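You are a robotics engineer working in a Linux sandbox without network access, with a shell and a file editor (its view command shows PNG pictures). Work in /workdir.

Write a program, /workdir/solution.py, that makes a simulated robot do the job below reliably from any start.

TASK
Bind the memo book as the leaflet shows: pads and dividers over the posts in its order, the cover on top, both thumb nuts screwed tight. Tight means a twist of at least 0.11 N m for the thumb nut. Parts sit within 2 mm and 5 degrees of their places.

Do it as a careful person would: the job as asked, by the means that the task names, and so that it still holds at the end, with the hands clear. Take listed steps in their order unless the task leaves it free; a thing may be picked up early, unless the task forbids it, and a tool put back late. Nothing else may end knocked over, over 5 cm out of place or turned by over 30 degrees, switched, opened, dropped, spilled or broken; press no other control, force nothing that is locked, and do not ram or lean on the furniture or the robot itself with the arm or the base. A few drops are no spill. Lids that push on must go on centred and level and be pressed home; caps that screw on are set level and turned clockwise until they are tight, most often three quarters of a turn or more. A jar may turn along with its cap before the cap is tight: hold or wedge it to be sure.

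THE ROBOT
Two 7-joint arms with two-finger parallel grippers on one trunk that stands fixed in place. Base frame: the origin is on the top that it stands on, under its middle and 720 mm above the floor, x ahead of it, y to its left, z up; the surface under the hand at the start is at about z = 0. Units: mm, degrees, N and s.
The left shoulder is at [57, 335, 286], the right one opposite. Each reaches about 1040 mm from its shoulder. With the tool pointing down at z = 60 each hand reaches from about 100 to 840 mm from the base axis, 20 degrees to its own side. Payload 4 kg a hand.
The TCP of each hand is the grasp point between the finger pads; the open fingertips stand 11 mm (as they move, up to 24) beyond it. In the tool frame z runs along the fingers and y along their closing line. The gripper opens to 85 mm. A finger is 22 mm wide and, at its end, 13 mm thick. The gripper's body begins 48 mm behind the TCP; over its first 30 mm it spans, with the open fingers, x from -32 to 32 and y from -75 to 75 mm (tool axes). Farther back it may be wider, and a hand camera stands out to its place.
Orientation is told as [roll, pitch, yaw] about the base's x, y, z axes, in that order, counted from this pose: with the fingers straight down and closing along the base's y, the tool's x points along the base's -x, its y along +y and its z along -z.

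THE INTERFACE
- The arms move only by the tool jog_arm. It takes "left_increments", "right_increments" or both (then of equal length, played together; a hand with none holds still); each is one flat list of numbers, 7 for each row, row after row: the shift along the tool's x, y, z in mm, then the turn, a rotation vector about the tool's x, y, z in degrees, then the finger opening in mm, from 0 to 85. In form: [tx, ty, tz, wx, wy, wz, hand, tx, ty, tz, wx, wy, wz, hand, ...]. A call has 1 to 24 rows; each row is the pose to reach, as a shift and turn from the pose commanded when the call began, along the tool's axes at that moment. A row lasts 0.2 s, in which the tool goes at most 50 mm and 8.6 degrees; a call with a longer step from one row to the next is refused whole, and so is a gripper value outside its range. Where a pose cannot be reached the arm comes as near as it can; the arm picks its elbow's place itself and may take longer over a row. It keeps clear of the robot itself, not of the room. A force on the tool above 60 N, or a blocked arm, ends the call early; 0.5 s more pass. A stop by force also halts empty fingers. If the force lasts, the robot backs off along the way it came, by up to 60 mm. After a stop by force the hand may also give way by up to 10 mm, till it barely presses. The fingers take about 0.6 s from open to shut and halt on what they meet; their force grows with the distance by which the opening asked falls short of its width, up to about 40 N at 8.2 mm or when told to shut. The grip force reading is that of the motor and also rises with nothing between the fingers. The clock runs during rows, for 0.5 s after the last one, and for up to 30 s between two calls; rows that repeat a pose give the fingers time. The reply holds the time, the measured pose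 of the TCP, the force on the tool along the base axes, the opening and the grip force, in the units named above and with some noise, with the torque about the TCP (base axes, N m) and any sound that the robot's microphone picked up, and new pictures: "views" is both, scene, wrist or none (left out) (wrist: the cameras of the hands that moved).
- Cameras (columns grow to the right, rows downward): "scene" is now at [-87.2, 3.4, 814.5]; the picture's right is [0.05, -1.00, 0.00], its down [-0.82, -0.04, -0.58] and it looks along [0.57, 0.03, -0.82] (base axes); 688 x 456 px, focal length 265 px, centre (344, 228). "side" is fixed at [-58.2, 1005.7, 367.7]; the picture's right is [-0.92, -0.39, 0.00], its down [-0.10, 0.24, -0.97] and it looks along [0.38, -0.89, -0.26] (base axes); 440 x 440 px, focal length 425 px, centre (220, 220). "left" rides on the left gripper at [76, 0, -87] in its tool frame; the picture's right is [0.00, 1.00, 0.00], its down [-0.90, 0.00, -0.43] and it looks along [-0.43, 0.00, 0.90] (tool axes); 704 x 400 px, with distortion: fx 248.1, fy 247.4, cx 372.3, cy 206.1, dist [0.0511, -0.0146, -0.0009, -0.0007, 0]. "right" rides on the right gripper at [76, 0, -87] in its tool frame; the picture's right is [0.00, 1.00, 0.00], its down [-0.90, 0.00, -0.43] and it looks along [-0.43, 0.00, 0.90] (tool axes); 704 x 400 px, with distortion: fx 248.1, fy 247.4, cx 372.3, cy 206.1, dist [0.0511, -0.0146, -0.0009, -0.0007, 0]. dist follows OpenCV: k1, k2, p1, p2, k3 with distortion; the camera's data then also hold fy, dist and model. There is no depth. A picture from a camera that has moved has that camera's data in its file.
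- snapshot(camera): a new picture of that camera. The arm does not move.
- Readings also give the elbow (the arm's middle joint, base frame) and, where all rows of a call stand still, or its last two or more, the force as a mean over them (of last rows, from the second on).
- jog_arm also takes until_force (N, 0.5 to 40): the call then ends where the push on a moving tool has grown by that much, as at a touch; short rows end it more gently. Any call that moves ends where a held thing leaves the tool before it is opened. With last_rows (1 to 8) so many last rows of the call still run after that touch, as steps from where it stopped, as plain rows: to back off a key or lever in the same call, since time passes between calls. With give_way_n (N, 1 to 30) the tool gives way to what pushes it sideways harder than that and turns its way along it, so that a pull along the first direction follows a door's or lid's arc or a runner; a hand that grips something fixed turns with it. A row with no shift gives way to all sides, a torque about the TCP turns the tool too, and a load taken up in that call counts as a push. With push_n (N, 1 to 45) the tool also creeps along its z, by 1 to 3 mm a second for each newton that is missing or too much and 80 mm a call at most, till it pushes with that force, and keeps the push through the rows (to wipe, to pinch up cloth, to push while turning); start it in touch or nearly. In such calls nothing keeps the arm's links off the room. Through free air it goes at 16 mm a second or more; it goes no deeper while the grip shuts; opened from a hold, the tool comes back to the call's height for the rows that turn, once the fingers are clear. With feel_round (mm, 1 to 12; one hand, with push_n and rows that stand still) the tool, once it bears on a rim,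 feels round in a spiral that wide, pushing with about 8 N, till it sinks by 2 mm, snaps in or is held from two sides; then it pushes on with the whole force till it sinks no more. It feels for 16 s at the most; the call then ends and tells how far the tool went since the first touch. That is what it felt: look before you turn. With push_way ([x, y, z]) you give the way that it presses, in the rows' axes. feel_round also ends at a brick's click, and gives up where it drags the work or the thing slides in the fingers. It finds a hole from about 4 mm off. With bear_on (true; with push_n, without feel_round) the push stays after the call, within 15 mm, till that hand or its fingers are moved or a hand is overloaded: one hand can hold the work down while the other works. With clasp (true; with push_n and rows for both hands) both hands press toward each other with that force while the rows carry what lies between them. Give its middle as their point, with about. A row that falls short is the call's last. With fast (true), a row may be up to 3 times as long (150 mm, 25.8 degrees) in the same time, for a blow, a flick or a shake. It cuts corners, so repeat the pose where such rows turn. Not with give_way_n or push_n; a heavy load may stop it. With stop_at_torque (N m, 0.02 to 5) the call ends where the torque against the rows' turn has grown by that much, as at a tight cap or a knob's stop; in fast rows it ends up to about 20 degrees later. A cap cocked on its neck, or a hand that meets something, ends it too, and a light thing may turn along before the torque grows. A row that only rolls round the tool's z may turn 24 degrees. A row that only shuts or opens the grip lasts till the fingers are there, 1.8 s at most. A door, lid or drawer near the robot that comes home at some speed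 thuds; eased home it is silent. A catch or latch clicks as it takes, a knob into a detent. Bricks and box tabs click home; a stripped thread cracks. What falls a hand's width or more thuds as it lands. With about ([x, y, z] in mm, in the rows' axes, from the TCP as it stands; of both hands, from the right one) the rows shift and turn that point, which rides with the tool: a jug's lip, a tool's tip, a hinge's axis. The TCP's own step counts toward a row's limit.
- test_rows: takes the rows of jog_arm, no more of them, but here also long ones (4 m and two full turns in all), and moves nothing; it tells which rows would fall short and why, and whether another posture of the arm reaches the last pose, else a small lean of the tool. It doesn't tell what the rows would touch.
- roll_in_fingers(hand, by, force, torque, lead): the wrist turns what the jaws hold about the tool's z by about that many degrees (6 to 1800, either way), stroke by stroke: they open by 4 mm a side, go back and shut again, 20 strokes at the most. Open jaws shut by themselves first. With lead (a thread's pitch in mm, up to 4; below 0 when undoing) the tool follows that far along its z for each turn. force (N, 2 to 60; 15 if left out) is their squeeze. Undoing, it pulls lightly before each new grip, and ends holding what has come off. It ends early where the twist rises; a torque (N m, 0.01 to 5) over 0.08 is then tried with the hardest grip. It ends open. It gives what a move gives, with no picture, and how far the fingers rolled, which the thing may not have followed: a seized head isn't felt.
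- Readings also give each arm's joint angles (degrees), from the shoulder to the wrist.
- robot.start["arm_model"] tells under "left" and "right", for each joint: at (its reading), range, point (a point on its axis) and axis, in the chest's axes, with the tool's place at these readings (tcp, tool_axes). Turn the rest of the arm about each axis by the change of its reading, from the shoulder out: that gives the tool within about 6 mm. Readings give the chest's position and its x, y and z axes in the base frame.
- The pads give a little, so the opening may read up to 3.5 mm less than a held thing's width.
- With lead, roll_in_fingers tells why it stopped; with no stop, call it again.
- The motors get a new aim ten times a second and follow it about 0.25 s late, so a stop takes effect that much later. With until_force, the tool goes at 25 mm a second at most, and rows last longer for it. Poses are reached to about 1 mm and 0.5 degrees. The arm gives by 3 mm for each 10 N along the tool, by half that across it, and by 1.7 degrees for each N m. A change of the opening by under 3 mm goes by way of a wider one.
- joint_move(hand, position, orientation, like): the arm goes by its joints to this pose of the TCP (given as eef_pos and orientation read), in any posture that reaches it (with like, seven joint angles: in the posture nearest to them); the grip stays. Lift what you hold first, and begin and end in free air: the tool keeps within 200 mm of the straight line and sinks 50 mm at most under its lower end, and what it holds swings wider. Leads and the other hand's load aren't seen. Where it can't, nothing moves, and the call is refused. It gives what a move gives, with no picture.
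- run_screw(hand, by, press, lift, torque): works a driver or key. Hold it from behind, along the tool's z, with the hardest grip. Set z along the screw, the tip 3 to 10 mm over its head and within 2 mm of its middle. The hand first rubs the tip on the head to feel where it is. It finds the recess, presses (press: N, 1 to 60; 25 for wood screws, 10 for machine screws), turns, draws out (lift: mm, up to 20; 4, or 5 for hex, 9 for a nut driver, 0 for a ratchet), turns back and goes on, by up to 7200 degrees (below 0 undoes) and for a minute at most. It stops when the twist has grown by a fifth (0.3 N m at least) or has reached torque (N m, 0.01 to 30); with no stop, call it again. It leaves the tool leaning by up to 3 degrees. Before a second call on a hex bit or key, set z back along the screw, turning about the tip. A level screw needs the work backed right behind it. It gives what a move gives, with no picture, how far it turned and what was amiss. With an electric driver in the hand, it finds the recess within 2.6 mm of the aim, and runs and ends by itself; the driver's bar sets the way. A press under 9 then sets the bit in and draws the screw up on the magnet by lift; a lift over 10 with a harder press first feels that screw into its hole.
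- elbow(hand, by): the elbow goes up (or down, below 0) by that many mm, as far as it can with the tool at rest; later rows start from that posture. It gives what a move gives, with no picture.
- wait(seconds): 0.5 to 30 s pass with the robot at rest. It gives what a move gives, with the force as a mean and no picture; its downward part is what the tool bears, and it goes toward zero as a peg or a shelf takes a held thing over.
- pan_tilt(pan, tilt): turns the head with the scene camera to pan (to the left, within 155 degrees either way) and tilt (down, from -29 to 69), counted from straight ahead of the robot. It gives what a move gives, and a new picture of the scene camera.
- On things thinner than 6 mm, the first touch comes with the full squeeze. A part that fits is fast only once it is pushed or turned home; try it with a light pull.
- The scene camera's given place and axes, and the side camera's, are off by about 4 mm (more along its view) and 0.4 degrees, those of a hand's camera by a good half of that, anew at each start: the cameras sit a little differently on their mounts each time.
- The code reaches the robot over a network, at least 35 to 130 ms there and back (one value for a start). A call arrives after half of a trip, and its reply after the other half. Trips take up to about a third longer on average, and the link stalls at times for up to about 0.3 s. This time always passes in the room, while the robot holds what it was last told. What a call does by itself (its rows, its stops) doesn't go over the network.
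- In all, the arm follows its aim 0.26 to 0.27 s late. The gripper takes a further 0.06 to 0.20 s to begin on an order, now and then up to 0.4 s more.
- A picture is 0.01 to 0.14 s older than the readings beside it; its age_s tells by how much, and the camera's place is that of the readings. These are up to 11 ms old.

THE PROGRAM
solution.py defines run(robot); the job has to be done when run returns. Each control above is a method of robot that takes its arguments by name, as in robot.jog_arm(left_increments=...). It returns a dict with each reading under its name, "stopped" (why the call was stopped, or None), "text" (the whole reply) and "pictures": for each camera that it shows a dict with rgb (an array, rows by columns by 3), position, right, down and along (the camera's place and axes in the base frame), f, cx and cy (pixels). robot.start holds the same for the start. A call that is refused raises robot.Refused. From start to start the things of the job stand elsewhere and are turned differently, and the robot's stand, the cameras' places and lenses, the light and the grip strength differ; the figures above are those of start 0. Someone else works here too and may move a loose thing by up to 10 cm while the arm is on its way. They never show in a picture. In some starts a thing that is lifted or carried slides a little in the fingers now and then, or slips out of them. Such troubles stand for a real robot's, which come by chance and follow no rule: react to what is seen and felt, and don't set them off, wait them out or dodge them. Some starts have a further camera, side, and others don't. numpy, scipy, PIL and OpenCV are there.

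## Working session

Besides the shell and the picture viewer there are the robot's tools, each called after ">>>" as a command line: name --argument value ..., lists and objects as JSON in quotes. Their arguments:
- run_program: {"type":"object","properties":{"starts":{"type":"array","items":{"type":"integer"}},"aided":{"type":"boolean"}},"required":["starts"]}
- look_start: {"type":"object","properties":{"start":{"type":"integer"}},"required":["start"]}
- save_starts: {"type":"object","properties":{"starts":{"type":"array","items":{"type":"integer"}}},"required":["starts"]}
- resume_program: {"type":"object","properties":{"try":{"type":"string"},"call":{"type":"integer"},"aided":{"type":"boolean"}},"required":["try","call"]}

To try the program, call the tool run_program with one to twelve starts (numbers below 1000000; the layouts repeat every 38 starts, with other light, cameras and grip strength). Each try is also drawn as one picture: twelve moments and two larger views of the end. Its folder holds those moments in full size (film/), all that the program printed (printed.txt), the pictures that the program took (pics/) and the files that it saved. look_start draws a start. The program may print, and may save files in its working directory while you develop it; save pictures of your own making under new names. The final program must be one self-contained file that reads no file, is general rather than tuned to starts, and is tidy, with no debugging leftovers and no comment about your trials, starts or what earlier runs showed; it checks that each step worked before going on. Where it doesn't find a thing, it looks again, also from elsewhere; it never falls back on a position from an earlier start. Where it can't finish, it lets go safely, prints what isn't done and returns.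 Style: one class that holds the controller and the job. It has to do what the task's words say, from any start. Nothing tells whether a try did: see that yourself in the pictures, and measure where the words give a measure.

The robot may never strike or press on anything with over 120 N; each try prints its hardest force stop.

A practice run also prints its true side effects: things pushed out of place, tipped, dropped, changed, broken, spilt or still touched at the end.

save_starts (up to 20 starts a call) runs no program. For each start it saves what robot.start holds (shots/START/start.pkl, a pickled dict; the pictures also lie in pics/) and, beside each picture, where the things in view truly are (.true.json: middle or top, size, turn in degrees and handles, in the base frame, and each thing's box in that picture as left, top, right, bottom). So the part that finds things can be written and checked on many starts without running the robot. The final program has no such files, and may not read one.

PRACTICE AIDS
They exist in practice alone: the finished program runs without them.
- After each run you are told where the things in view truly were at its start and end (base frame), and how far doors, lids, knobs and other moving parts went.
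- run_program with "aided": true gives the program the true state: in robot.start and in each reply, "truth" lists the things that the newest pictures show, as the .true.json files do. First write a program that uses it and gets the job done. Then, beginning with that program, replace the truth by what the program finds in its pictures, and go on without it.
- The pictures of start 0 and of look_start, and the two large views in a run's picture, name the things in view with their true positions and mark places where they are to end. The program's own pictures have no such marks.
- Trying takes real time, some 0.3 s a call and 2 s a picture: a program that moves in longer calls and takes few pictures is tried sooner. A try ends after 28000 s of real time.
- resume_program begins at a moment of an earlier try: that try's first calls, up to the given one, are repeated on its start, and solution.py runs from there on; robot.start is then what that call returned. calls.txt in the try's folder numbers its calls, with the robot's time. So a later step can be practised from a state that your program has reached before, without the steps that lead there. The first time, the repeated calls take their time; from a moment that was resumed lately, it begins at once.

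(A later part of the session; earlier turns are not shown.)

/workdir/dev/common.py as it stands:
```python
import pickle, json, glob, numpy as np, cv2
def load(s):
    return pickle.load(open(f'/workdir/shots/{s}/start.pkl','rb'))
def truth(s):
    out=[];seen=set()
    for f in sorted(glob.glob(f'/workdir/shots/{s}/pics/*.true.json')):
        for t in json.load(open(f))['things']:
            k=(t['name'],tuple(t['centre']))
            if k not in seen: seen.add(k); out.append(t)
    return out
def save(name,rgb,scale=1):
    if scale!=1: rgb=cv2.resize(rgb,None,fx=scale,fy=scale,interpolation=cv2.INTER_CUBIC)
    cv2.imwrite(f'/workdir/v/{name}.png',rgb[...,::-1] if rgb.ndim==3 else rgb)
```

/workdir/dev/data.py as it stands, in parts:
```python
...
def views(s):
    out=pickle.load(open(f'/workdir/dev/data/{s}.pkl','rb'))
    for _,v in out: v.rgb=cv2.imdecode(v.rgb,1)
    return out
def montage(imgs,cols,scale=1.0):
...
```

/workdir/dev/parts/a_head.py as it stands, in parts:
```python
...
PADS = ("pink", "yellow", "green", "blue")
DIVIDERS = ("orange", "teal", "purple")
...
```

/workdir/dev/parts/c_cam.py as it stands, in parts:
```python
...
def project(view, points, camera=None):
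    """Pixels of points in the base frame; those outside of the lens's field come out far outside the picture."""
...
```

>>> run_program --starts '[7,11,14,28,34,10,27,13,21,26,31,32]'

```text
start 7: the program ran to its end; ended at 107 s after 104 calls; force stops 0; side effects: none; picture: runs/008_start7/film.png
truly, at the start (base frame, mm): punched note pad middle [287.0, 358.0, 24.0], turned -169.0 degrees; tab divider middle [261.0, 395.0, 19.0], turned -94.0 degrees; punched note pad middle [179.0, 18.0, 4.0], turned -131.0 degrees; tab divider middle [337.0, -274.0, 19.0], turned -93.0 degrees; punched note pad middle [313.0, 227.0, 4.0], turned -179.0 degrees; tab divider middle [163.0, -266.0, 19.0], turned -93.0 degrees; punched note pad middle [293.0, -301.0, 24.0], turned -3.0 degrees; front cover middle [459.0, 476.0, 13.0], turned -137.0 degrees; thumb nut middle [433.0, -37.0, 8.0], turned -59.0 degrees; thumb nut middle [378.0, -61.0, 8.0], turned -126.0 degrees; leaflet middle [607.0, 80.0, 118.0], turned -90.0 degrees; nut board middle [400.0, 80.0, 8.0], turned -90.0 degrees; page rest middle [305.0, 398.0, 9.0], turned -94.0 degrees; back cover middle [290.0, 80.0, 31.0], turned -90.0 degrees; page rest middle [294.0, -266.0, 9.0], turned -93.0 degrees; bead pattern card middle [583.0, 690.0, 128.0], turned -90.0 degrees
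truly, at the end (base frame, mm): punched note pad middle [287.0, 358.0, 24.0], turned -169.0 degrees; tab divider middle [261.0, 395.0, 19.0], turned -94.0 degrees; punched note pad middle [179.0, 18.0, 4.0], turned -131.0 degrees; tab divider middle [337.0, -274.0, 19.0], turned -93.0 degrees; punched note pad middle [313.0, 227.0, 4.0], turned -179.0 degrees; tab divider middle [163.0, -266.0, 19.0], turned -93.0 degrees; punched note pad middle [293.0, -301.0, 24.0], turned -3.0 degrees; front cover middle [459.0, 476.0, 13.0], turned -137.0 degrees; thumb nut middle [433.0, -37.0, 8.0], turned -59.0 degrees; thumb nut middle [378.0, -61.0, 8.0], turned -126.0 degrees; page rest middle [305.0, 398.0, 9.0], turned -94.0 degrees; page rest middle [294.0, -266.0, 9.0], turned -93.0 degrees; pen end knob middle [300.0, 625.0, 19.0], turned -90.0 degrees; beehive bead middle [250.0, 625.0, 22.0], turned -90.0 degrees; bead board middle [300.0, 650.0, 10.0], turned -90.0 degrees; round bead middle [350.0, 675.0, 19.0], turned -90.0 degrees
no view left {'name': 'punched note pad', 'centre': [287.0, 358.0, 24.0], 'size': [118.0, 56.0, 8.0], 'yaw': -169.0, 'tilt': 2, 'foot_top_z': [18.0, 30.0], 'box': [334, -4, 387, 13]}
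done 36 sim 106.8 real 173.8495056629181 cpu 3.478365058

start 11: the program ran to its end; ended at 105 s after 94 calls; force stops 0; side effects: none; picture: runs/008_start11/film.png
truly, at the start (base frame, mm): punched note pad middle [302.0, 293.0, 14.0], turned 42.0 degrees; tab divider middle [259.0, 396.0, 19.0], turned -94.0 degrees; punched note pad middle [313.0, -44.0, 6.0], turned 165.0 degrees; tab divider middle [334.0, -273.0, 19.0], turned -103.0 degrees; punched note pad middle [161.0, 227.0, 4.0], turned -63.0 degrees; tab divider middle [164.0, -233.0, 19.0], turned -103.0 degrees; punched note pad middle [255.0, -352.0, 14.0], turned -71.0 degrees; front cover middle [244.0, 481.0, 17.0], turned 128.0 degrees; thumb nut middle [457.0, 53.0, 8.0], turned 99.0 degrees; thumb nut middle [217.0, -8.0, 8.0], turned -103.0 degrees; page rest middle [293.0, -257.0, 9.0], turned -103.0 degrees; page rest middle [303.0, 400.0, 9.0], turned -94.0 degrees; leaflet middle [607.0, 80.0, 118.0], turned -90.0 degrees; nut board middle [400.0, 80.0, 8.0], turned -90.0 degrees; bead pattern card middle [583.0, 690.0, 128.0], turned -90.0 degrees; back cover middle [290.0, 80.0, 31.0], turned -90.0 degrees
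truly, at the end (base frame, mm): punched note pad middle [302.0, 293.0, 14.0], turned 42.0 degrees; tab divider middle [259.0, 396.0, 19.0], turned -94.0 degrees; punched note pad middle [313.0, -44.0, 6.0], turned 165.0 degrees; tab divider middle [334.0, -273.0, 19.0], turned -103.0 degrees; punched note pad middle [161.0, 227.0, 4.0], turned -63.0 degrees; tab divider middle [164.0, -233.0, 19.0], turned -103.0 degrees; punched note pad middle [255.0, -352.0, 14.0], turned -71.0 degrees; front cover middle [244.0, 481.0, 17.0], turned 128.0 degrees; thumb nut middle [457.0, 53.0, 8.0], turned 99.0 degrees; thumb nut middle [217.0, -8.0, 8.0], turned -103.0 degrees; page rest middle [303.0, 400.0, 9.0], turned -94.0 degrees; page rest middle [293.0, -257.0, 9.0], turned -103.0 degrees; pen end knob middle [300.0, 625.0, 19.0], turned -90.0 degrees; beehive bead middle [250.0, 625.0, 22.0], turned -90.0 degrees; bead board middle [300.0, 650.0, 10.0], turned -90.0 degrees; round bead middle [350.0, 675.0, 19.0], turned -90.0 degrees
done 38 sim 105.0 real 165.92853450775146 cpu 3.354571865

start 14: the program ran to its end; ended at 114 s after 90 calls; force stops 0; side effects: none; picture: runs/008_start14/film.png
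truly, at the start (base frame, mm): punched note pad middle [313.0, -137.0, 23.0], turned -31.0 degrees; tab divider middle [245.0, -125.0, 19.0], turned -82.0 degrees; punched note pad middle [230.0, -589.0, 20.0], turned -122.0 degrees; tab divider middle [296.0, -647.0, 19.0], turned -103.0 degrees; punched note pad middle [138.0, -141.0, 22.0], turned -104.0 degrees; tab divider middle [127.0, -608.0, 19.0], turned -103.0 degrees; punched note pad middle [71.0, -662.0, 18.0], turned -46.0 degrees; front cover middle [471.0, -14.0, 5.0], turned 166.0 degrees; thumb nut middle [396.0, -446.0, 8.0], turned -9.0 degrees; thumb nut middle [190.0, -279.0, 8.0], turned 43.0 degrees; page rest middle [255.0, -631.0, 9.0], turned -103.0 degrees; leaflet middle [607.0, -320.0, 118.0], turned -90.0 degrees; bead pattern card middle [584.0, 290.0, 128.0], turned -90.0 degrees; page rest middle [287.0, -112.0, 9.0], turned -82.0 degrees; window handle middle [779.0, -144.0, 607.0], turned to 0.0 degrees (shut 0.0, open 90.0); nut board middle [400.0, -320.0, 8.0], turned -90.0 degrees
truly, at the end (base frame, mm): punched note pad middle [313.0, -137.0, 23.0], turned -31.0 degrees; tab divider middle [245.0, -125.0, 19.0], turned -82.0 degrees; punched note pad middle [230.0, -589.0, 20.0], turned -122.0 degrees; tab divider middle [296.0, -647.0, 19.0], turned -103.0 degrees; punched note pad middle [138.0, -141.0, 22.0], turned -104.0 degrees; tab divider middle [127.0, -608.0, 19.0], turned -103.0 degrees; punched note pad middle [71.0, -662.0, 18.0], turned -46.0 degrees; front cover middle [471.0, -14.0, 5.0], turned 166.0 degrees; thumb nut middle [396.0, -446.0, 8.0], turned -9.0 degrees; thumb nut middle [190.0, -279.0, 8.0], turned 43.0 degrees; pen end knob middle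 [300.0, 225.0, 19.0], turned -90.0 degrees; bead board middle [300.0, 250.0, 10.0], turned -90.0 degrees; bead pattern card middle [584.0, 290.0, 128.0], turned -90.0 degrees; round bead middle [250.0, 275.0, 19.0], turned -90.0 degrees; page rest middle [255.0, -631.0, 9.0], turned -103.0 degrees; beehive bead middle [250.0, 225.0, 22.0], turned -90.0 degrees
truly, parts that move: window handle turns from 0 (shut) to 90 (open) degrees: 0 at the start, 0 to 0 on the way, 0 at the end
done 38 sim 114.0 real 167.3438596725464 cpu 2.64890274

start 28: the program ran to its end; ended at 100 s after 97 calls; force stops 0; side effects: none; picture: runs/008_start28/film.png
truly, at the start (base frame, mm): punched note pad middle [516.0, 360.0, 22.0], turned 56.0 degrees; tab divider middle [343.0, 303.0, 19.0], turned -89.0 degrees; punched note pad middle [337.0, -382.0, 24.0], turned 178.0 degrees; tab divider middle [344.0, -336.0, 19.0], turned -98.0 degrees; punched note pad middle [300.0, 211.0, 15.0], turned 115.0 degrees; tab divider middle [171.0, -313.0, 19.0], turned -98.0 degrees; punched note pad middle [496.0, -368.0, 14.0], turned -163.0 degrees; front cover middle [243.0, 401.0, 13.0], turned -70.0 degrees; thumb nut middle [416.0, -132.0, 8.0], turned -150.0 degrees; thumb nut middle [143.0, -39.0, 8.0], turned -151.0 degrees; leaflet middle [587.0, 11.0, 118.0], turned -85.0 degrees; nut board middle [400.0, -20.0, 8.0], turned -90.0 degrees; back cover middle [290.0, -20.0, 31.0], turned -90.0 degrees; page rest middle [386.0, 310.0, 9.0], turned -89.0 degrees; page rest middle [302.0, -324.0, 9.0], turned -98.0 degrees
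truly, at the end (base frame, mm): punched note pad middle [516.0, 360.0, 22.0], turned 56.0 degrees; tab divider middle [343.0, 303.0, 19.0], turned -89.0 degrees; punched note pad middle [337.0, -382.0, 24.0], turned 178.0 degrees; tab divider middle [344.0, -336.0, 19.0], turned -98.0 degrees; punched note pad middle [300.0, 211.0, 15.0], turned 115.0 degrees; tab divider middle [171.0, -313.0, 19.0], turned -98.0 degrees; punched note pad middle [496.0, -368.0, 14.0], turned -163.0 degrees; front cover middle [243.0, 401.0, 13.0], turned -70.0 degrees; thumb nut middle [416.0, -132.0, 8.0], turned -150.0 degrees; thumb nut middle [143.0, -39.0, 8.0], turned -151.0 degrees; page rest middle [386.0, 310.0, 9.0], turned -89.0 degrees; page rest middle [302.0, -324.0, 9.0], turned -98.0 degrees; pen end knob middle [300.0, 525.0, 19.0], turned -90.0 degrees; beehive bead middle [250.0, 525.0, 22.0], turned -90.0 degrees; round bead middle [350.0, 575.0, 19.0], turned -90.0 degrees; bead board middle [300.0, 550.0, 10.0], turned -90.0 degrees
done 38 sim 99.4 real 170.0845422744751 cpu 3.252970099

start 34: the program ran to its end; ended at 97 s after 86 calls; force stops 0; side effects: none; picture: runs/008_start34/film.png
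truly, at the start (base frame, mm): punched note pad middle [339.0, 618.0, 17.0], turned 112.0 degrees; tab divider middle [277.0, 539.0, 19.0], turned -105.0 degrees; punched note pad middle [95.0, 97.0, 19.0], turned 98.0 degrees; tab divider middle [291.0, -17.0, 19.0], turned -99.0 degrees; punched note pad middle [327.0, 457.0, 18.0], turned 101.0 degrees; tab divider middle [119.0, 11.0, 19.0], turned -99.0 degrees; punched note pad middle [344.0, -64.0, 23.0], turned -173.0 degrees; front cover middle [526.0, 502.0, 5.0], turned 9.0 degrees; thumb nut middle [316.0, 349.0, 8.0], turned -171.0 degrees; thumb nut middle [363.0, 293.0, 8.0], turned -137.0 degrees; nut board middle [400.0, 180.0, 8.0], turned -90.0 degrees; page rest middle [249.0, -4.0, 9.0], turned -99.0 degrees; back cover middle [290.0, 180.0, 31.0], turned -90.0 degrees; leaflet middle [595.0, 176.0, 118.0], turned -91.0 degrees; page rest middle [320.0, 534.0, 9.0], turned -105.0 degrees; pen end knob middle [300.0, 725.0, 19.0], turned -90.0 degrees
truly, at the end (base frame, mm): punched note pad middle [339.0, 618.0, 17.0], turned 112.0 degrees; tab divider middle [277.0, 539.0, 19.0], turned -105.0 degrees; punched note pad middle [95.0, 97.0, 19.0], turned 98.0 degrees; tab divider middle [291.0, -17.0, 19.0], turned -99.0 degrees; punched note pad middle [327.0, 457.0, 18.0], turned 101.0 degrees; tab divider middle [119.0, 11.0, 19.0], turned -99.0 degrees; punched note pad middle [344.0, -64.0, 23.0], turned -173.0 degrees; front cover middle [526.0, 502.0, 5.0], turned 9.0 degrees; thumb nut middle [316.0, 349.0, 8.0], turned -171.0 degrees; thumb nut middle [363.0, 293.0, 8.0], turned -137.0 degrees; page rest middle [320.0, 534.0, 9.0], turned -105.0 degrees; beehive bead middle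 [250.0, 725.0, 22.0], turned -90.0 degrees; pen end knob middle [300.0, 725.0, 19.0], turned -90.0 degrees; bead board middle [300.0, 750.0, 10.0], turned -90.0 degrees; round bead middle [250.0, 775.0, 19.0], turned -90.0 degrees; spacer bead middle [300.0, 775.0, 16.0], turned -90.0 degrees
no leaflet view
done 37 sim 97.0 real 149.72787475585938 cpu 2.98551048

start 10: the program ran to its end; ended at 137 s after 207 calls; force stops 0; side effects: none; picture: runs/008_start10/film.png
truly, at the start (base frame, mm): punched note pad middle [397.0, 349.0, 20.0], turned -15.0 degrees; tab divider middle [277.0, 319.0, 19.0], turned -96.0 degrees; punched note pad middle [155.0, -82.0, 4.0], turned -10.0 degrees; tab divider middle [345.0, -365.0, 19.0], turned -108.0 degrees; punched note pad middle [195.0, 405.0, 18.0], turned -84.0 degrees; tab divider middle [180.0, -310.0, 19.0], turned -108.0 degrees; punched note pad middle [383.0, -423.0, 23.0], turned -22.0 degrees; front cover middle [525.0, 306.0, 5.0], turned 32.0 degrees; thumb nut middle [154.0, -7.0, 8.0], turned 39.0 degrees; thumb nut middle [377.0, 86.0, 8.0], turned 104.0 degrees; page rest middle [321.0, 321.0, 9.0], turned -96.0 degrees; nut board middle [400.0, -20.0, 8.0], turned -90.0 degrees; leaflet middle [600.0, 10.0, 118.0], turned -92.0 degrees; bead pattern card middle [584.0, 590.0, 128.0], turned -90.0 degrees; back cover middle [290.0, -20.0, 31.0], turned -90.0 degrees; pen end knob middle [300.0, 525.0, 19.0], turned -90.0 degrees
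truly, at the end (base frame, mm): punched note pad middle [397.0, 349.0, 20.0], turned -15.0 degrees; tab divider middle [277.0, 319.0, 19.0], turned -96.0 degrees; punched note pad middle [155.0, -82.0, 4.0], turned -10.0 degrees; tab divider middle [345.0, -365.0, 19.0], turned -108.0 degrees; punched note pad middle [195.0, 405.0, 18.0], turned -84.0 degrees; tab divider middle [180.0, -310.0, 19.0], turned -108.0 degrees; punched note pad middle [383.0, -423.0, 23.0], turned -22.0 degrees; front cover middle [525.0, 306.0, 5.0], turned 32.0 degrees; thumb nut middle [154.0, -7.0, 8.0], turned 39.0 degrees; thumb nut middle [377.0, 86.0, 8.0], turned 104.0 degrees; page rest middle [321.0, 321.0, 9.0], turned -96.0 degrees; page rest middle [306.0, -345.0, 9.0], turned -108.0 degrees; pen end knob middle [300.0, 525.0, 19.0], turned -90.0 degrees; beehive bead middle [250.0, 525.0, 22.0], turned -90.0 degrees; round bead middle [350.0, 575.0, 19.0], turned -90.0 degrees; bead board middle [300.0, 550.0, 10.0], turned -90.0 degrees
done 38 sim 137.2 real 299.02562141418457 cpu 8.203899196

start 27: the program ran to its end; ended at 114 s after 98 calls; force stops 0; side effects: none; picture: runs/008_start27/film.png
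truly, at the start (base frame, mm): punched note pad middle [327.0, 52.0, 4.0], turned 2.0 degrees; tab divider middle [254.0, 163.0, 19.0], turned -90.0 degrees; punched note pad middle [242.0, -332.0, 21.0], turned 158.0 degrees; tab divider middle [337.0, -406.0, 19.0], turned -93.0 degrees; punched note pad middle [89.0, 179.0, 13.0], turned -157.0 degrees; tab divider middle [163.0, -398.0, 19.0], turned -93.0 degrees; punched note pad middle [460.0, -455.0, 19.0], turned 76.0 degrees; front cover middle [297.0, 228.0, 21.0], turned 10.0 degrees; thumb nut middle [186.0, -168.0, 8.0], turned -125.0 degrees; thumb nut middle [226.0, -3.0, 8.0], turned 92.0 degrees; leaflet middle [596.0, -158.0, 118.0], turned -90.0 degrees; nut board middle [400.0, -120.0, 8.0], turned -90.0 degrees; page rest middle [294.0, -397.0, 9.0], turned -93.0 degrees; back cover middle [290.0, -120.0, 31.0], turned -90.0 degrees; page rest middle [298.0, 169.0, 9.0], turned -90.0 degrees
truly, at the end (base frame, mm): punched note pad middle [327.0, 52.0, 4.0], turned 2.0 degrees; tab divider middle [254.0, 163.0, 19.0], turned -90.0 degrees; punched note pad middle [242.0, -332.0, 21.0], turned 158.0 degrees; tab divider middle [337.0, -406.0, 19.0], turned -93.0 degrees; punched note pad middle [89.0, 179.0, 13.0], turned -157.0 degrees; tab divider middle [163.0, -398.0, 19.0], turned -93.0 degrees; punched note pad middle [460.0, -455.0, 19.0], turned 76.0 degrees; front cover middle [297.0, 228.0, 21.0], turned 10.0 degrees; thumb nut middle [186.0, -168.0, 8.0], turned -125.0 degrees; thumb nut middle [226.0, -3.0, 8.0], turned 92.0 degrees; page rest middle [294.0, -397.0, 9.0], turned -93.0 degrees; pen end knob middle [300.0, 425.0, 19.0], turned -90.0 degrees; beehive bead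 middle [250.0, 425.0, 22.0], turned -90.0 degrees; round bead middle [350.0, 475.0, 19.0], turned -90.0 degrees; page rest middle [298.0, 169.0, 9.0], turned -90.0 degrees; bead board middle [300.0, 450.0, 10.0], turned -90.0 degrees
done 38 sim 113.6 real 189.71149611473083 cpu 3.362652643

start 13: the program ran to its end; ended at 110 s after 104 calls; force stops 0; side effects: none; picture: runs/008_start13/film.png
truly, at the start (base frame, mm): punched note pad middle [341.0, -65.0, 22.0], turned 104.0 degrees; tab divider middle [237.0, -117.0, 19.0], turned -95.0 degrees; punched note pad middle [159.0, -747.0, 24.0], turned 90.0 degrees; tab divider middle [339.0, -725.0, 19.0], turned -102.0 degrees; punched note pad middle [84.0, -111.0, 4.0], turned 82.0 degrees; tab divider middle [169.0, -690.0, 19.0], turned -102.0 degrees; punched note pad middle [349.0, -747.0, 24.0], turned -85.0 degrees; front cover middle [506.0, -114.0, 5.0], turned -16.0 degrees; thumb nut middle [200.0, -360.0, 8.0], turned -144.0 degrees; thumb nut middle [320.0, -554.0, 8.0], turned 172.0 degrees; page rest middle [298.0, -710.0, 9.0], turned -102.0 degrees; page rest middle [280.0, -115.0, 9.0], turned -95.0 degrees; pen end knob middle [300.0, 125.0, 19.0], turned -90.0 degrees; beehive bead middle [250.0, 125.0, 22.0], turned -90.0 degrees; round bead middle [350.0, 175.0, 19.0], turned -90.0 degrees; bead board middle [300.0, 150.0, 10.0], turned -90.0 degrees
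truly, at the end (base frame, mm): punched note pad middle [341.0, -65.0, 22.0], turned 104.0 degrees; tab divider middle [237.0, -117.0, 19.0], turned -95.0 degrees; punched note pad middle [159.0, -747.0, 24.0], turned 90.0 degrees; tab divider middle [339.0, -725.0, 19.0], turned -102.0 degrees; punched note pad middle [84.0, -111.0, 4.0], turned 82.0 degrees; tab divider middle [169.0, -690.0, 19.0], turned -102.0 degrees; punched note pad middle [349.0, -747.0, 24.0], turned -85.0 degrees; front cover middle [506.0, -114.0, 5.0], turned -16.0 degrees; thumb nut middle [200.0, -360.0, 8.0], turned -144.0 degrees; thumb nut middle [320.0, -554.0, 8.0], turned 172.0 degrees; beadable pen middle [380.0, 339.0, 24.0], turned 90.0 degrees; beadable pen middle [430.0, 339.0, 24.0], turned 90.0 degrees; pen display block middle [280.0, 340.0, 24.0], turned -90.0 degrees; pen rest middle [405.0, 340.0, 11.0], turned -90.0 degrees; round bead middle [350.0, 175.0, 19.0], turned -90.0 degrees; spacer bead middle [300.0, 175.0, 16.0], turned -90.0 degrees
no leaflet view
done 37 sim 109.7 real 181.95849108695984 cpu 3.467905814

start 21: the program ran to its end; ended at 125 s after 88 calls; force stops 0; side effects: none; picture: runs/008_start21/film.png
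truly, at the start (base frame, mm): punched note pad middle [400.0, -242.0, 15.0], turned 73.0 degrees; tab divider middle [287.0, -15.0, 19.0], turned -93.0 degrees; punched note pad middle [432.0, -635.0, 18.0], turned -92.0 degrees; tab divider middle [303.0, -648.0, 19.0], turned -84.0 degrees; punched note pad middle [232.0, -26.0, 22.0], turned -73.0 degrees; tab divider middle [130.0, -666.0, 19.0], turned -84.0 degrees; punched note pad middle [99.0, -711.0, 20.0], turned -84.0 degrees; front cover middle [494.0, 20.0, 18.0], turned 49.0 degrees; thumb nut middle [191.0, -144.0, 8.0], turned 72.0 degrees; thumb nut middle [368.0, -433.0, 8.0], turned -172.0 degrees; page rest middle [331.0, -10.0, 9.0], turned -93.0 degrees; page rest middle [259.0, -646.0, 9.0], turned -84.0 degrees; leaflet middle [593.0, -327.0, 118.0], turned -88.0 degrees; nut board middle [395.0, -300.0, 8.0], turned -95.0 degrees; back cover middle [290.0, -320.0, 31.0], turned -90.0 degrees; pen end knob middle [300.0, 225.0, 19.0], turned -90.0 degrees
truly, at the end (base frame, mm): punched note pad middle [400.0, -242.0, 15.0], turned 73.0 degrees; tab divider middle [287.0, -15.0, 19.0], turned -93.0 degrees; punched note pad middle [432.0, -635.0, 18.0], turned -92.0 degrees; tab divider middle [303.0, -648.0, 19.0], turned -84.0 degrees; punched note pad middle [232.0, -26.0, 22.0], turned -73.0 degrees; tab divider middle [130.0, -666.0, 19.0], turned -84.0 degrees; punched note pad middle [99.0, -711.0, 20.0], turned -84.0 degrees; front cover middle [494.0, 20.0, 18.0], turned 49.0 degrees; thumb nut middle [191.0, -144.0, 8.0], turned 72.0 degrees; thumb nut middle [368.0, -433.0, 8.0], turned -172.0 degrees; round bead middle [350.0, 275.0, 19.0], turned -90.0 degrees; spacer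 bead middle [300.0, 275.0, 16.0], turned -90.0 degrees; pen end knob middle [300.0, 225.0, 19.0], turned -90.0 degrees; page rest middle [259.0, -646.0, 9.0], turned -84.0 degrees; bead pattern card middle [584.0, 290.0, 128.0], turned -90.0 degrees; bead board middle [300.0, 250.0, 10.0], turned -90.0 degrees
done 38 sim 125.0 real 169.72062921524048 cpu 2.397341564

start 26: the program ran to its end; ended at 114 s after 102 calls; force stops 0; side effects: none; picture: runs/008_start26/film.png
truly, at the start (base frame, mm): punched note pad middle [290.0, 84.0, 16.0], turned 143.0 degrees; tab divider middle [216.0, -20.0, 19.0], turned -82.0 degrees; punched note pad middle [387.0, -627.0, 21.0], turned 26.0 degrees; tab divider middle [412.0, -555.0, 19.0], turned -76.0 degrees; punched note pad middle [70.0, -128.0, 4.0], turned -21.0 degrees; tab divider middle [243.0, -595.0, 19.0], turned -76.0 degrees; punched note pad middle [377.0, -475.0, 19.0], turned -136.0 degrees; front cover middle [388.0, 63.0, 20.0], turned -70.0 degrees; thumb nut middle [200.0, -366.0, 8.0], turned -6.0 degrees; thumb nut middle [303.0, -336.0, 8.0], turned -172.0 degrees; page rest middle [369.0, -558.0, 9.0], turned -76.0 degrees; page rest middle [258.0, -7.0, 9.0], turned -82.0 degrees; nut board middle [400.0, -220.0, 8.0], turned -90.0 degrees; back cover middle [290.0, -220.0, 31.0], turned -90.0 degrees; leaflet middle [597.0, -209.0, 118.0], turned -92.0 degrees
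truly, at the end (base frame, mm): punched note pad middle [290.0, 84.0, 16.0], turned 143.0 degrees; tab divider middle [216.0, -20.0, 19.0], turned -82.0 degrees; punched note pad middle [387.0, -627.0, 21.0], turned 26.0 degrees; tab divider middle [412.0, -555.0, 19.0], turned -76.0 degrees; punched note pad middle [70.0, -128.0, 4.0], turned -21.0 degrees; tab divider middle [243.0, -595.0, 19.0], turned -76.0 degrees; punched note pad middle [377.0, -475.0, 19.0], turned -136.0 degrees; front cover middle [388.0, 63.0, 20.0], turned -70.0 degrees; thumb nut middle [200.0, -366.0, 8.0], turned -6.0 degrees; thumb nut middle [303.0, -336.0, 8.0], turned -172.0 degrees; round bead middle [350.0, 375.0, 19.0], turned -90.0 degrees; pen end knob middle [300.0, 325.0, 19.0], turned -90.0 degrees; spacer bead middle [300.0, 375.0, 16.0], turned -90.0 degrees; bead board middle [300.0, 350.0, 10.0], turned -90.0 degrees; beehive bead middle [250.0, 325.0, 22.0], turned -90.0 degrees; round bead middle [250.0, 375.0, 19.0], turned -90.0 degrees
done 38 sim 114.2 real 173.01797747612 cpu 3.241425837

start 31: the program ran to its end; ended at 125 s after 107 calls; force stops 0; side effects: none; picture: runs/008_start31/film.png
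truly, at the start (base frame, mm): punched note pad middle [530.0, 220.0, 21.0], turned -175.0 degrees; tab divider middle [351.0, 176.0, 19.0], turned -92.0 degrees; punched note pad middle [313.0, -483.0, 23.0], turned 8.0 degrees; tab divider middle [366.0, -452.0, 19.0], turned -88.0 degrees; punched note pad middle [175.0, 173.0, 7.0], turned 135.0 degrees; tab divider middle [192.0, -460.0, 19.0], turned -88.0 degrees; punched note pad middle [512.0, -483.0, 17.0], turned 38.0 degrees; front cover middle [307.0, 72.0, 11.0], turned 125.0 degrees; thumb nut middle [298.0, -226.0, 10.0], turned 180.0 degrees; thumb nut middle [201.0, -194.0, 8.0], turned 120.0 degrees; nut board middle [400.0, -120.0, 8.0], turned -90.0 degrees; page rest middle [322.0, -448.0, 9.0], turned -88.0 degrees; back cover middle [290.0, -120.0, 31.0], turned -90.0 degrees; leaflet middle [590.0, -119.0, 118.0], turned -89.0 degrees; page rest middle [395.0, 181.0, 9.0], turned -92.0 degrees
truly, at the end (base frame, mm): punched note pad middle [530.0, 220.0, 21.0], turned -175.0 degrees; tab divider middle [351.0, 176.0, 19.0], turned -92.0 degrees; punched note pad middle [313.0, -483.0, 23.0], turned 8.0 degrees; tab divider middle [366.0, -452.0, 19.0], turned -88.0 degrees; punched note pad middle [175.0, 173.0, 7.0], turned 135.0 degrees; tab divider middle [192.0, -460.0, 19.0], turned -88.0 degrees; punched note pad middle [512.0, -483.0, 17.0], turned 38.0 degrees; front cover middle [307.0, 72.0, 11.0], turned 125.0 degrees; thumb nut middle [298.0, -226.0, 10.0], turned 180.0 degrees; thumb nut middle [201.0, -194.0, 8.0], turned 120.0 degrees; page rest middle [322.0, -448.0, 9.0], turned -88.0 degrees; page rest middle [395.0, 181.0, 9.0], turned -92.0 degrees; pen end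 knob middle [300.0, 425.0, 19.0], turned -90.0 degrees; beehive bead middle [250.0, 425.0, 22.0], turned -90.0 degrees; round bead middle [350.0, 475.0, 19.0], turned -90.0 degrees; bead board middle [300.0, 450.0, 10.0], turned -90.0 degrees
done 38 sim 124.5 real 185.03106427192688 cpu 3.387792792

start 32: the program ran to its end; ended at 97 s after 104 calls; force stops 0; side effects: none; picture: runs/008_start32/film.png
truly, at the start (base frame, mm): punched note pad middle [357.0, 367.0, 16.0], turned -65.0 degrees; tab divider middle [278.0, 457.0, 19.0], turned -98.0 degrees; punched note pad middle [-3.0, -179.0, 13.0], turned 171.0 degrees; tab divider middle [261.0, -177.0, 19.0], turned -97.0 degrees; punched note pad middle [401.0, 547.0, 15.0], turned -117.0 degrees; tab divider middle [90.0, -155.0, 19.0], turned -97.0 degrees; punched note pad middle [175.0, -37.0, 4.0], turned -144.0 degrees; front cover middle [539.0, 485.0, 11.0], turned 6.0 degrees; thumb nut middle [37.0, 116.0, 8.0], turned 118.0 degrees; thumb nut middle [149.0, 72.0, 8.0], turned 9.0 degrees; leaflet middle [534.0, 71.0, 118.0], turned -92.0 degrees; page rest middle [322.0, 458.0, 9.0], turned -98.0 degrees; bead pattern card middle [533.0, 740.0, 128.0], turned -90.0 degrees; nut board middle [350.0, 130.0, 8.0], turned -90.0 degrees; back cover middle [240.0, 130.0, 31.0], turned -90.0 degrees; pen end knob middle [250.0, 675.0, 19.0], turned -90.0 degrees
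truly, at the end (base frame, mm): punched note pad middle [357.0, 367.0, 16.0], turned -65.0 degrees; tab divider middle [278.0, 457.0, 19.0], turned -98.0 degrees; punched note pad middle [-3.0, -179.0, 13.0], turned 171.0 degrees; tab divider middle [261.0, -177.0, 19.0], turned -97.0 degrees; punched note pad middle [401.0, 547.0, 15.0], turned -117.0 degrees; tab divider middle [90.0, -155.0, 19.0], turned -97.0 degrees; punched note pad middle [175.0, -37.0, 4.0], turned -144.0 degrees; front cover middle [539.0, 485.0, 11.0], turned 6.0 degrees; thumb nut middle [37.0, 116.0, 8.0], turned 118.0 degrees; thumb nut middle [149.0, 72.0, 8.0], turned 9.0 degrees; page rest middle [219.0, -165.0, 9.0], turned -97.0 degrees; page rest middle [322.0, 458.0, 9.0], turned -98.0 degrees; pen end knob middle [250.0, 675.0, 19.0], turned -90.0 degrees; nut board middle [350.0, 130.0, 8.0], turned -90.0 degrees; leaflet middle [534.0, 71.0, 118.0], turned -92.0 degrees; beehive bead middle [200.0, 675.0, 22.0], turned -90.0 degrees
no view right {'name': 'tab divider', 'centre': [90.0, -155.0, 19.0], 'size': [131.0, 56.0, 2.0], 'yaw': -97.0, 'tilt': 0, 'foot_top_z': [18.0, 20.0]}
no view right {'name': 'punched note pad', 'centre': [175.0, -37.0, 4.0], 'size': [118.0, 56.0, 8.0], 'yaw': -144.0, 'tilt': 0, 'foot_top_z': [0.0, 8.0]}
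no view right {'name': 'thumb nut', 'centre': [37.0, 116.0, 8.0], 'size': [21.0, 21.0, 15.0], 'yaw': 118.0, 'tilt': 0, 'foot_top_z': [0.0, 15.0]}
no view right {'name': 'thumb nut', 'centre': [149.0, 72.0, 8.0], 'size': [21.0, 21.0, 15.0], 'yaw': 9.0, 'tilt': 0, 'foot_top_z': [0.0, 15.0]}
no leaflet view
done 29 sim 97.0 real 190.73833537101746 cpu 11.040233302
```

```bash
cd /workdir; cat > dev/lib.py <<'E'
import glob,sys
sys.path.insert(0,'/workdir/dev')
from common import *; from data import *
for f in sorted(glob.glob('/workdir/dev/parts/[a-l]_*.py')): exec(compile(open(f).read(),f,'exec'))
ORDER=['pink','orange','yellow','teal','green','purple','blue','cover']
STARTS=[4,23,7,11,14,28,34,10,27,13,21,26,31,32]
def true_sheets(s):
    T=truth(s%38); out={}
    pads=iter(PADS); divs=iter(DIVIDERS)
    L=[t for t in T if t['name'] in('punched note pad','tab divider','front cover')]
    return L
E
python - <<'E'
import sys; sys.path.insert(0,'/workdir/dev')
from lib import *
for s in range(38):
    L=true_sheets(s)
    if [t['name'][0] for t in L]!=list('ptptptpf'): print(s,''.join(t['name'][0] for t in L))
E
python - <<'E'
import sys; sys.path.insert(0,'/workdir/dev')
from lib import *
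ims=[]
for s in STARTS:
    V=views(s); C=[(t,v) for t,v in V if isinstance(t,dict)][::2]
    row=[]
    for t,v in C:
        c=project(v,np.array([t['centre']],float))[0].astype(int)
        im=cv2.getRectSubPix(v.rgb,(200,200),(float(c[0]),float(c[1])))
        row.append(im)
    while len(row)<10: row.append(np.zeros((200,200,3),np.uint8))
    ims+=row
save('a',montage(ims[:70],10)); save('b',montage(ims[70:],10))
E
```

```text
(no output)
```

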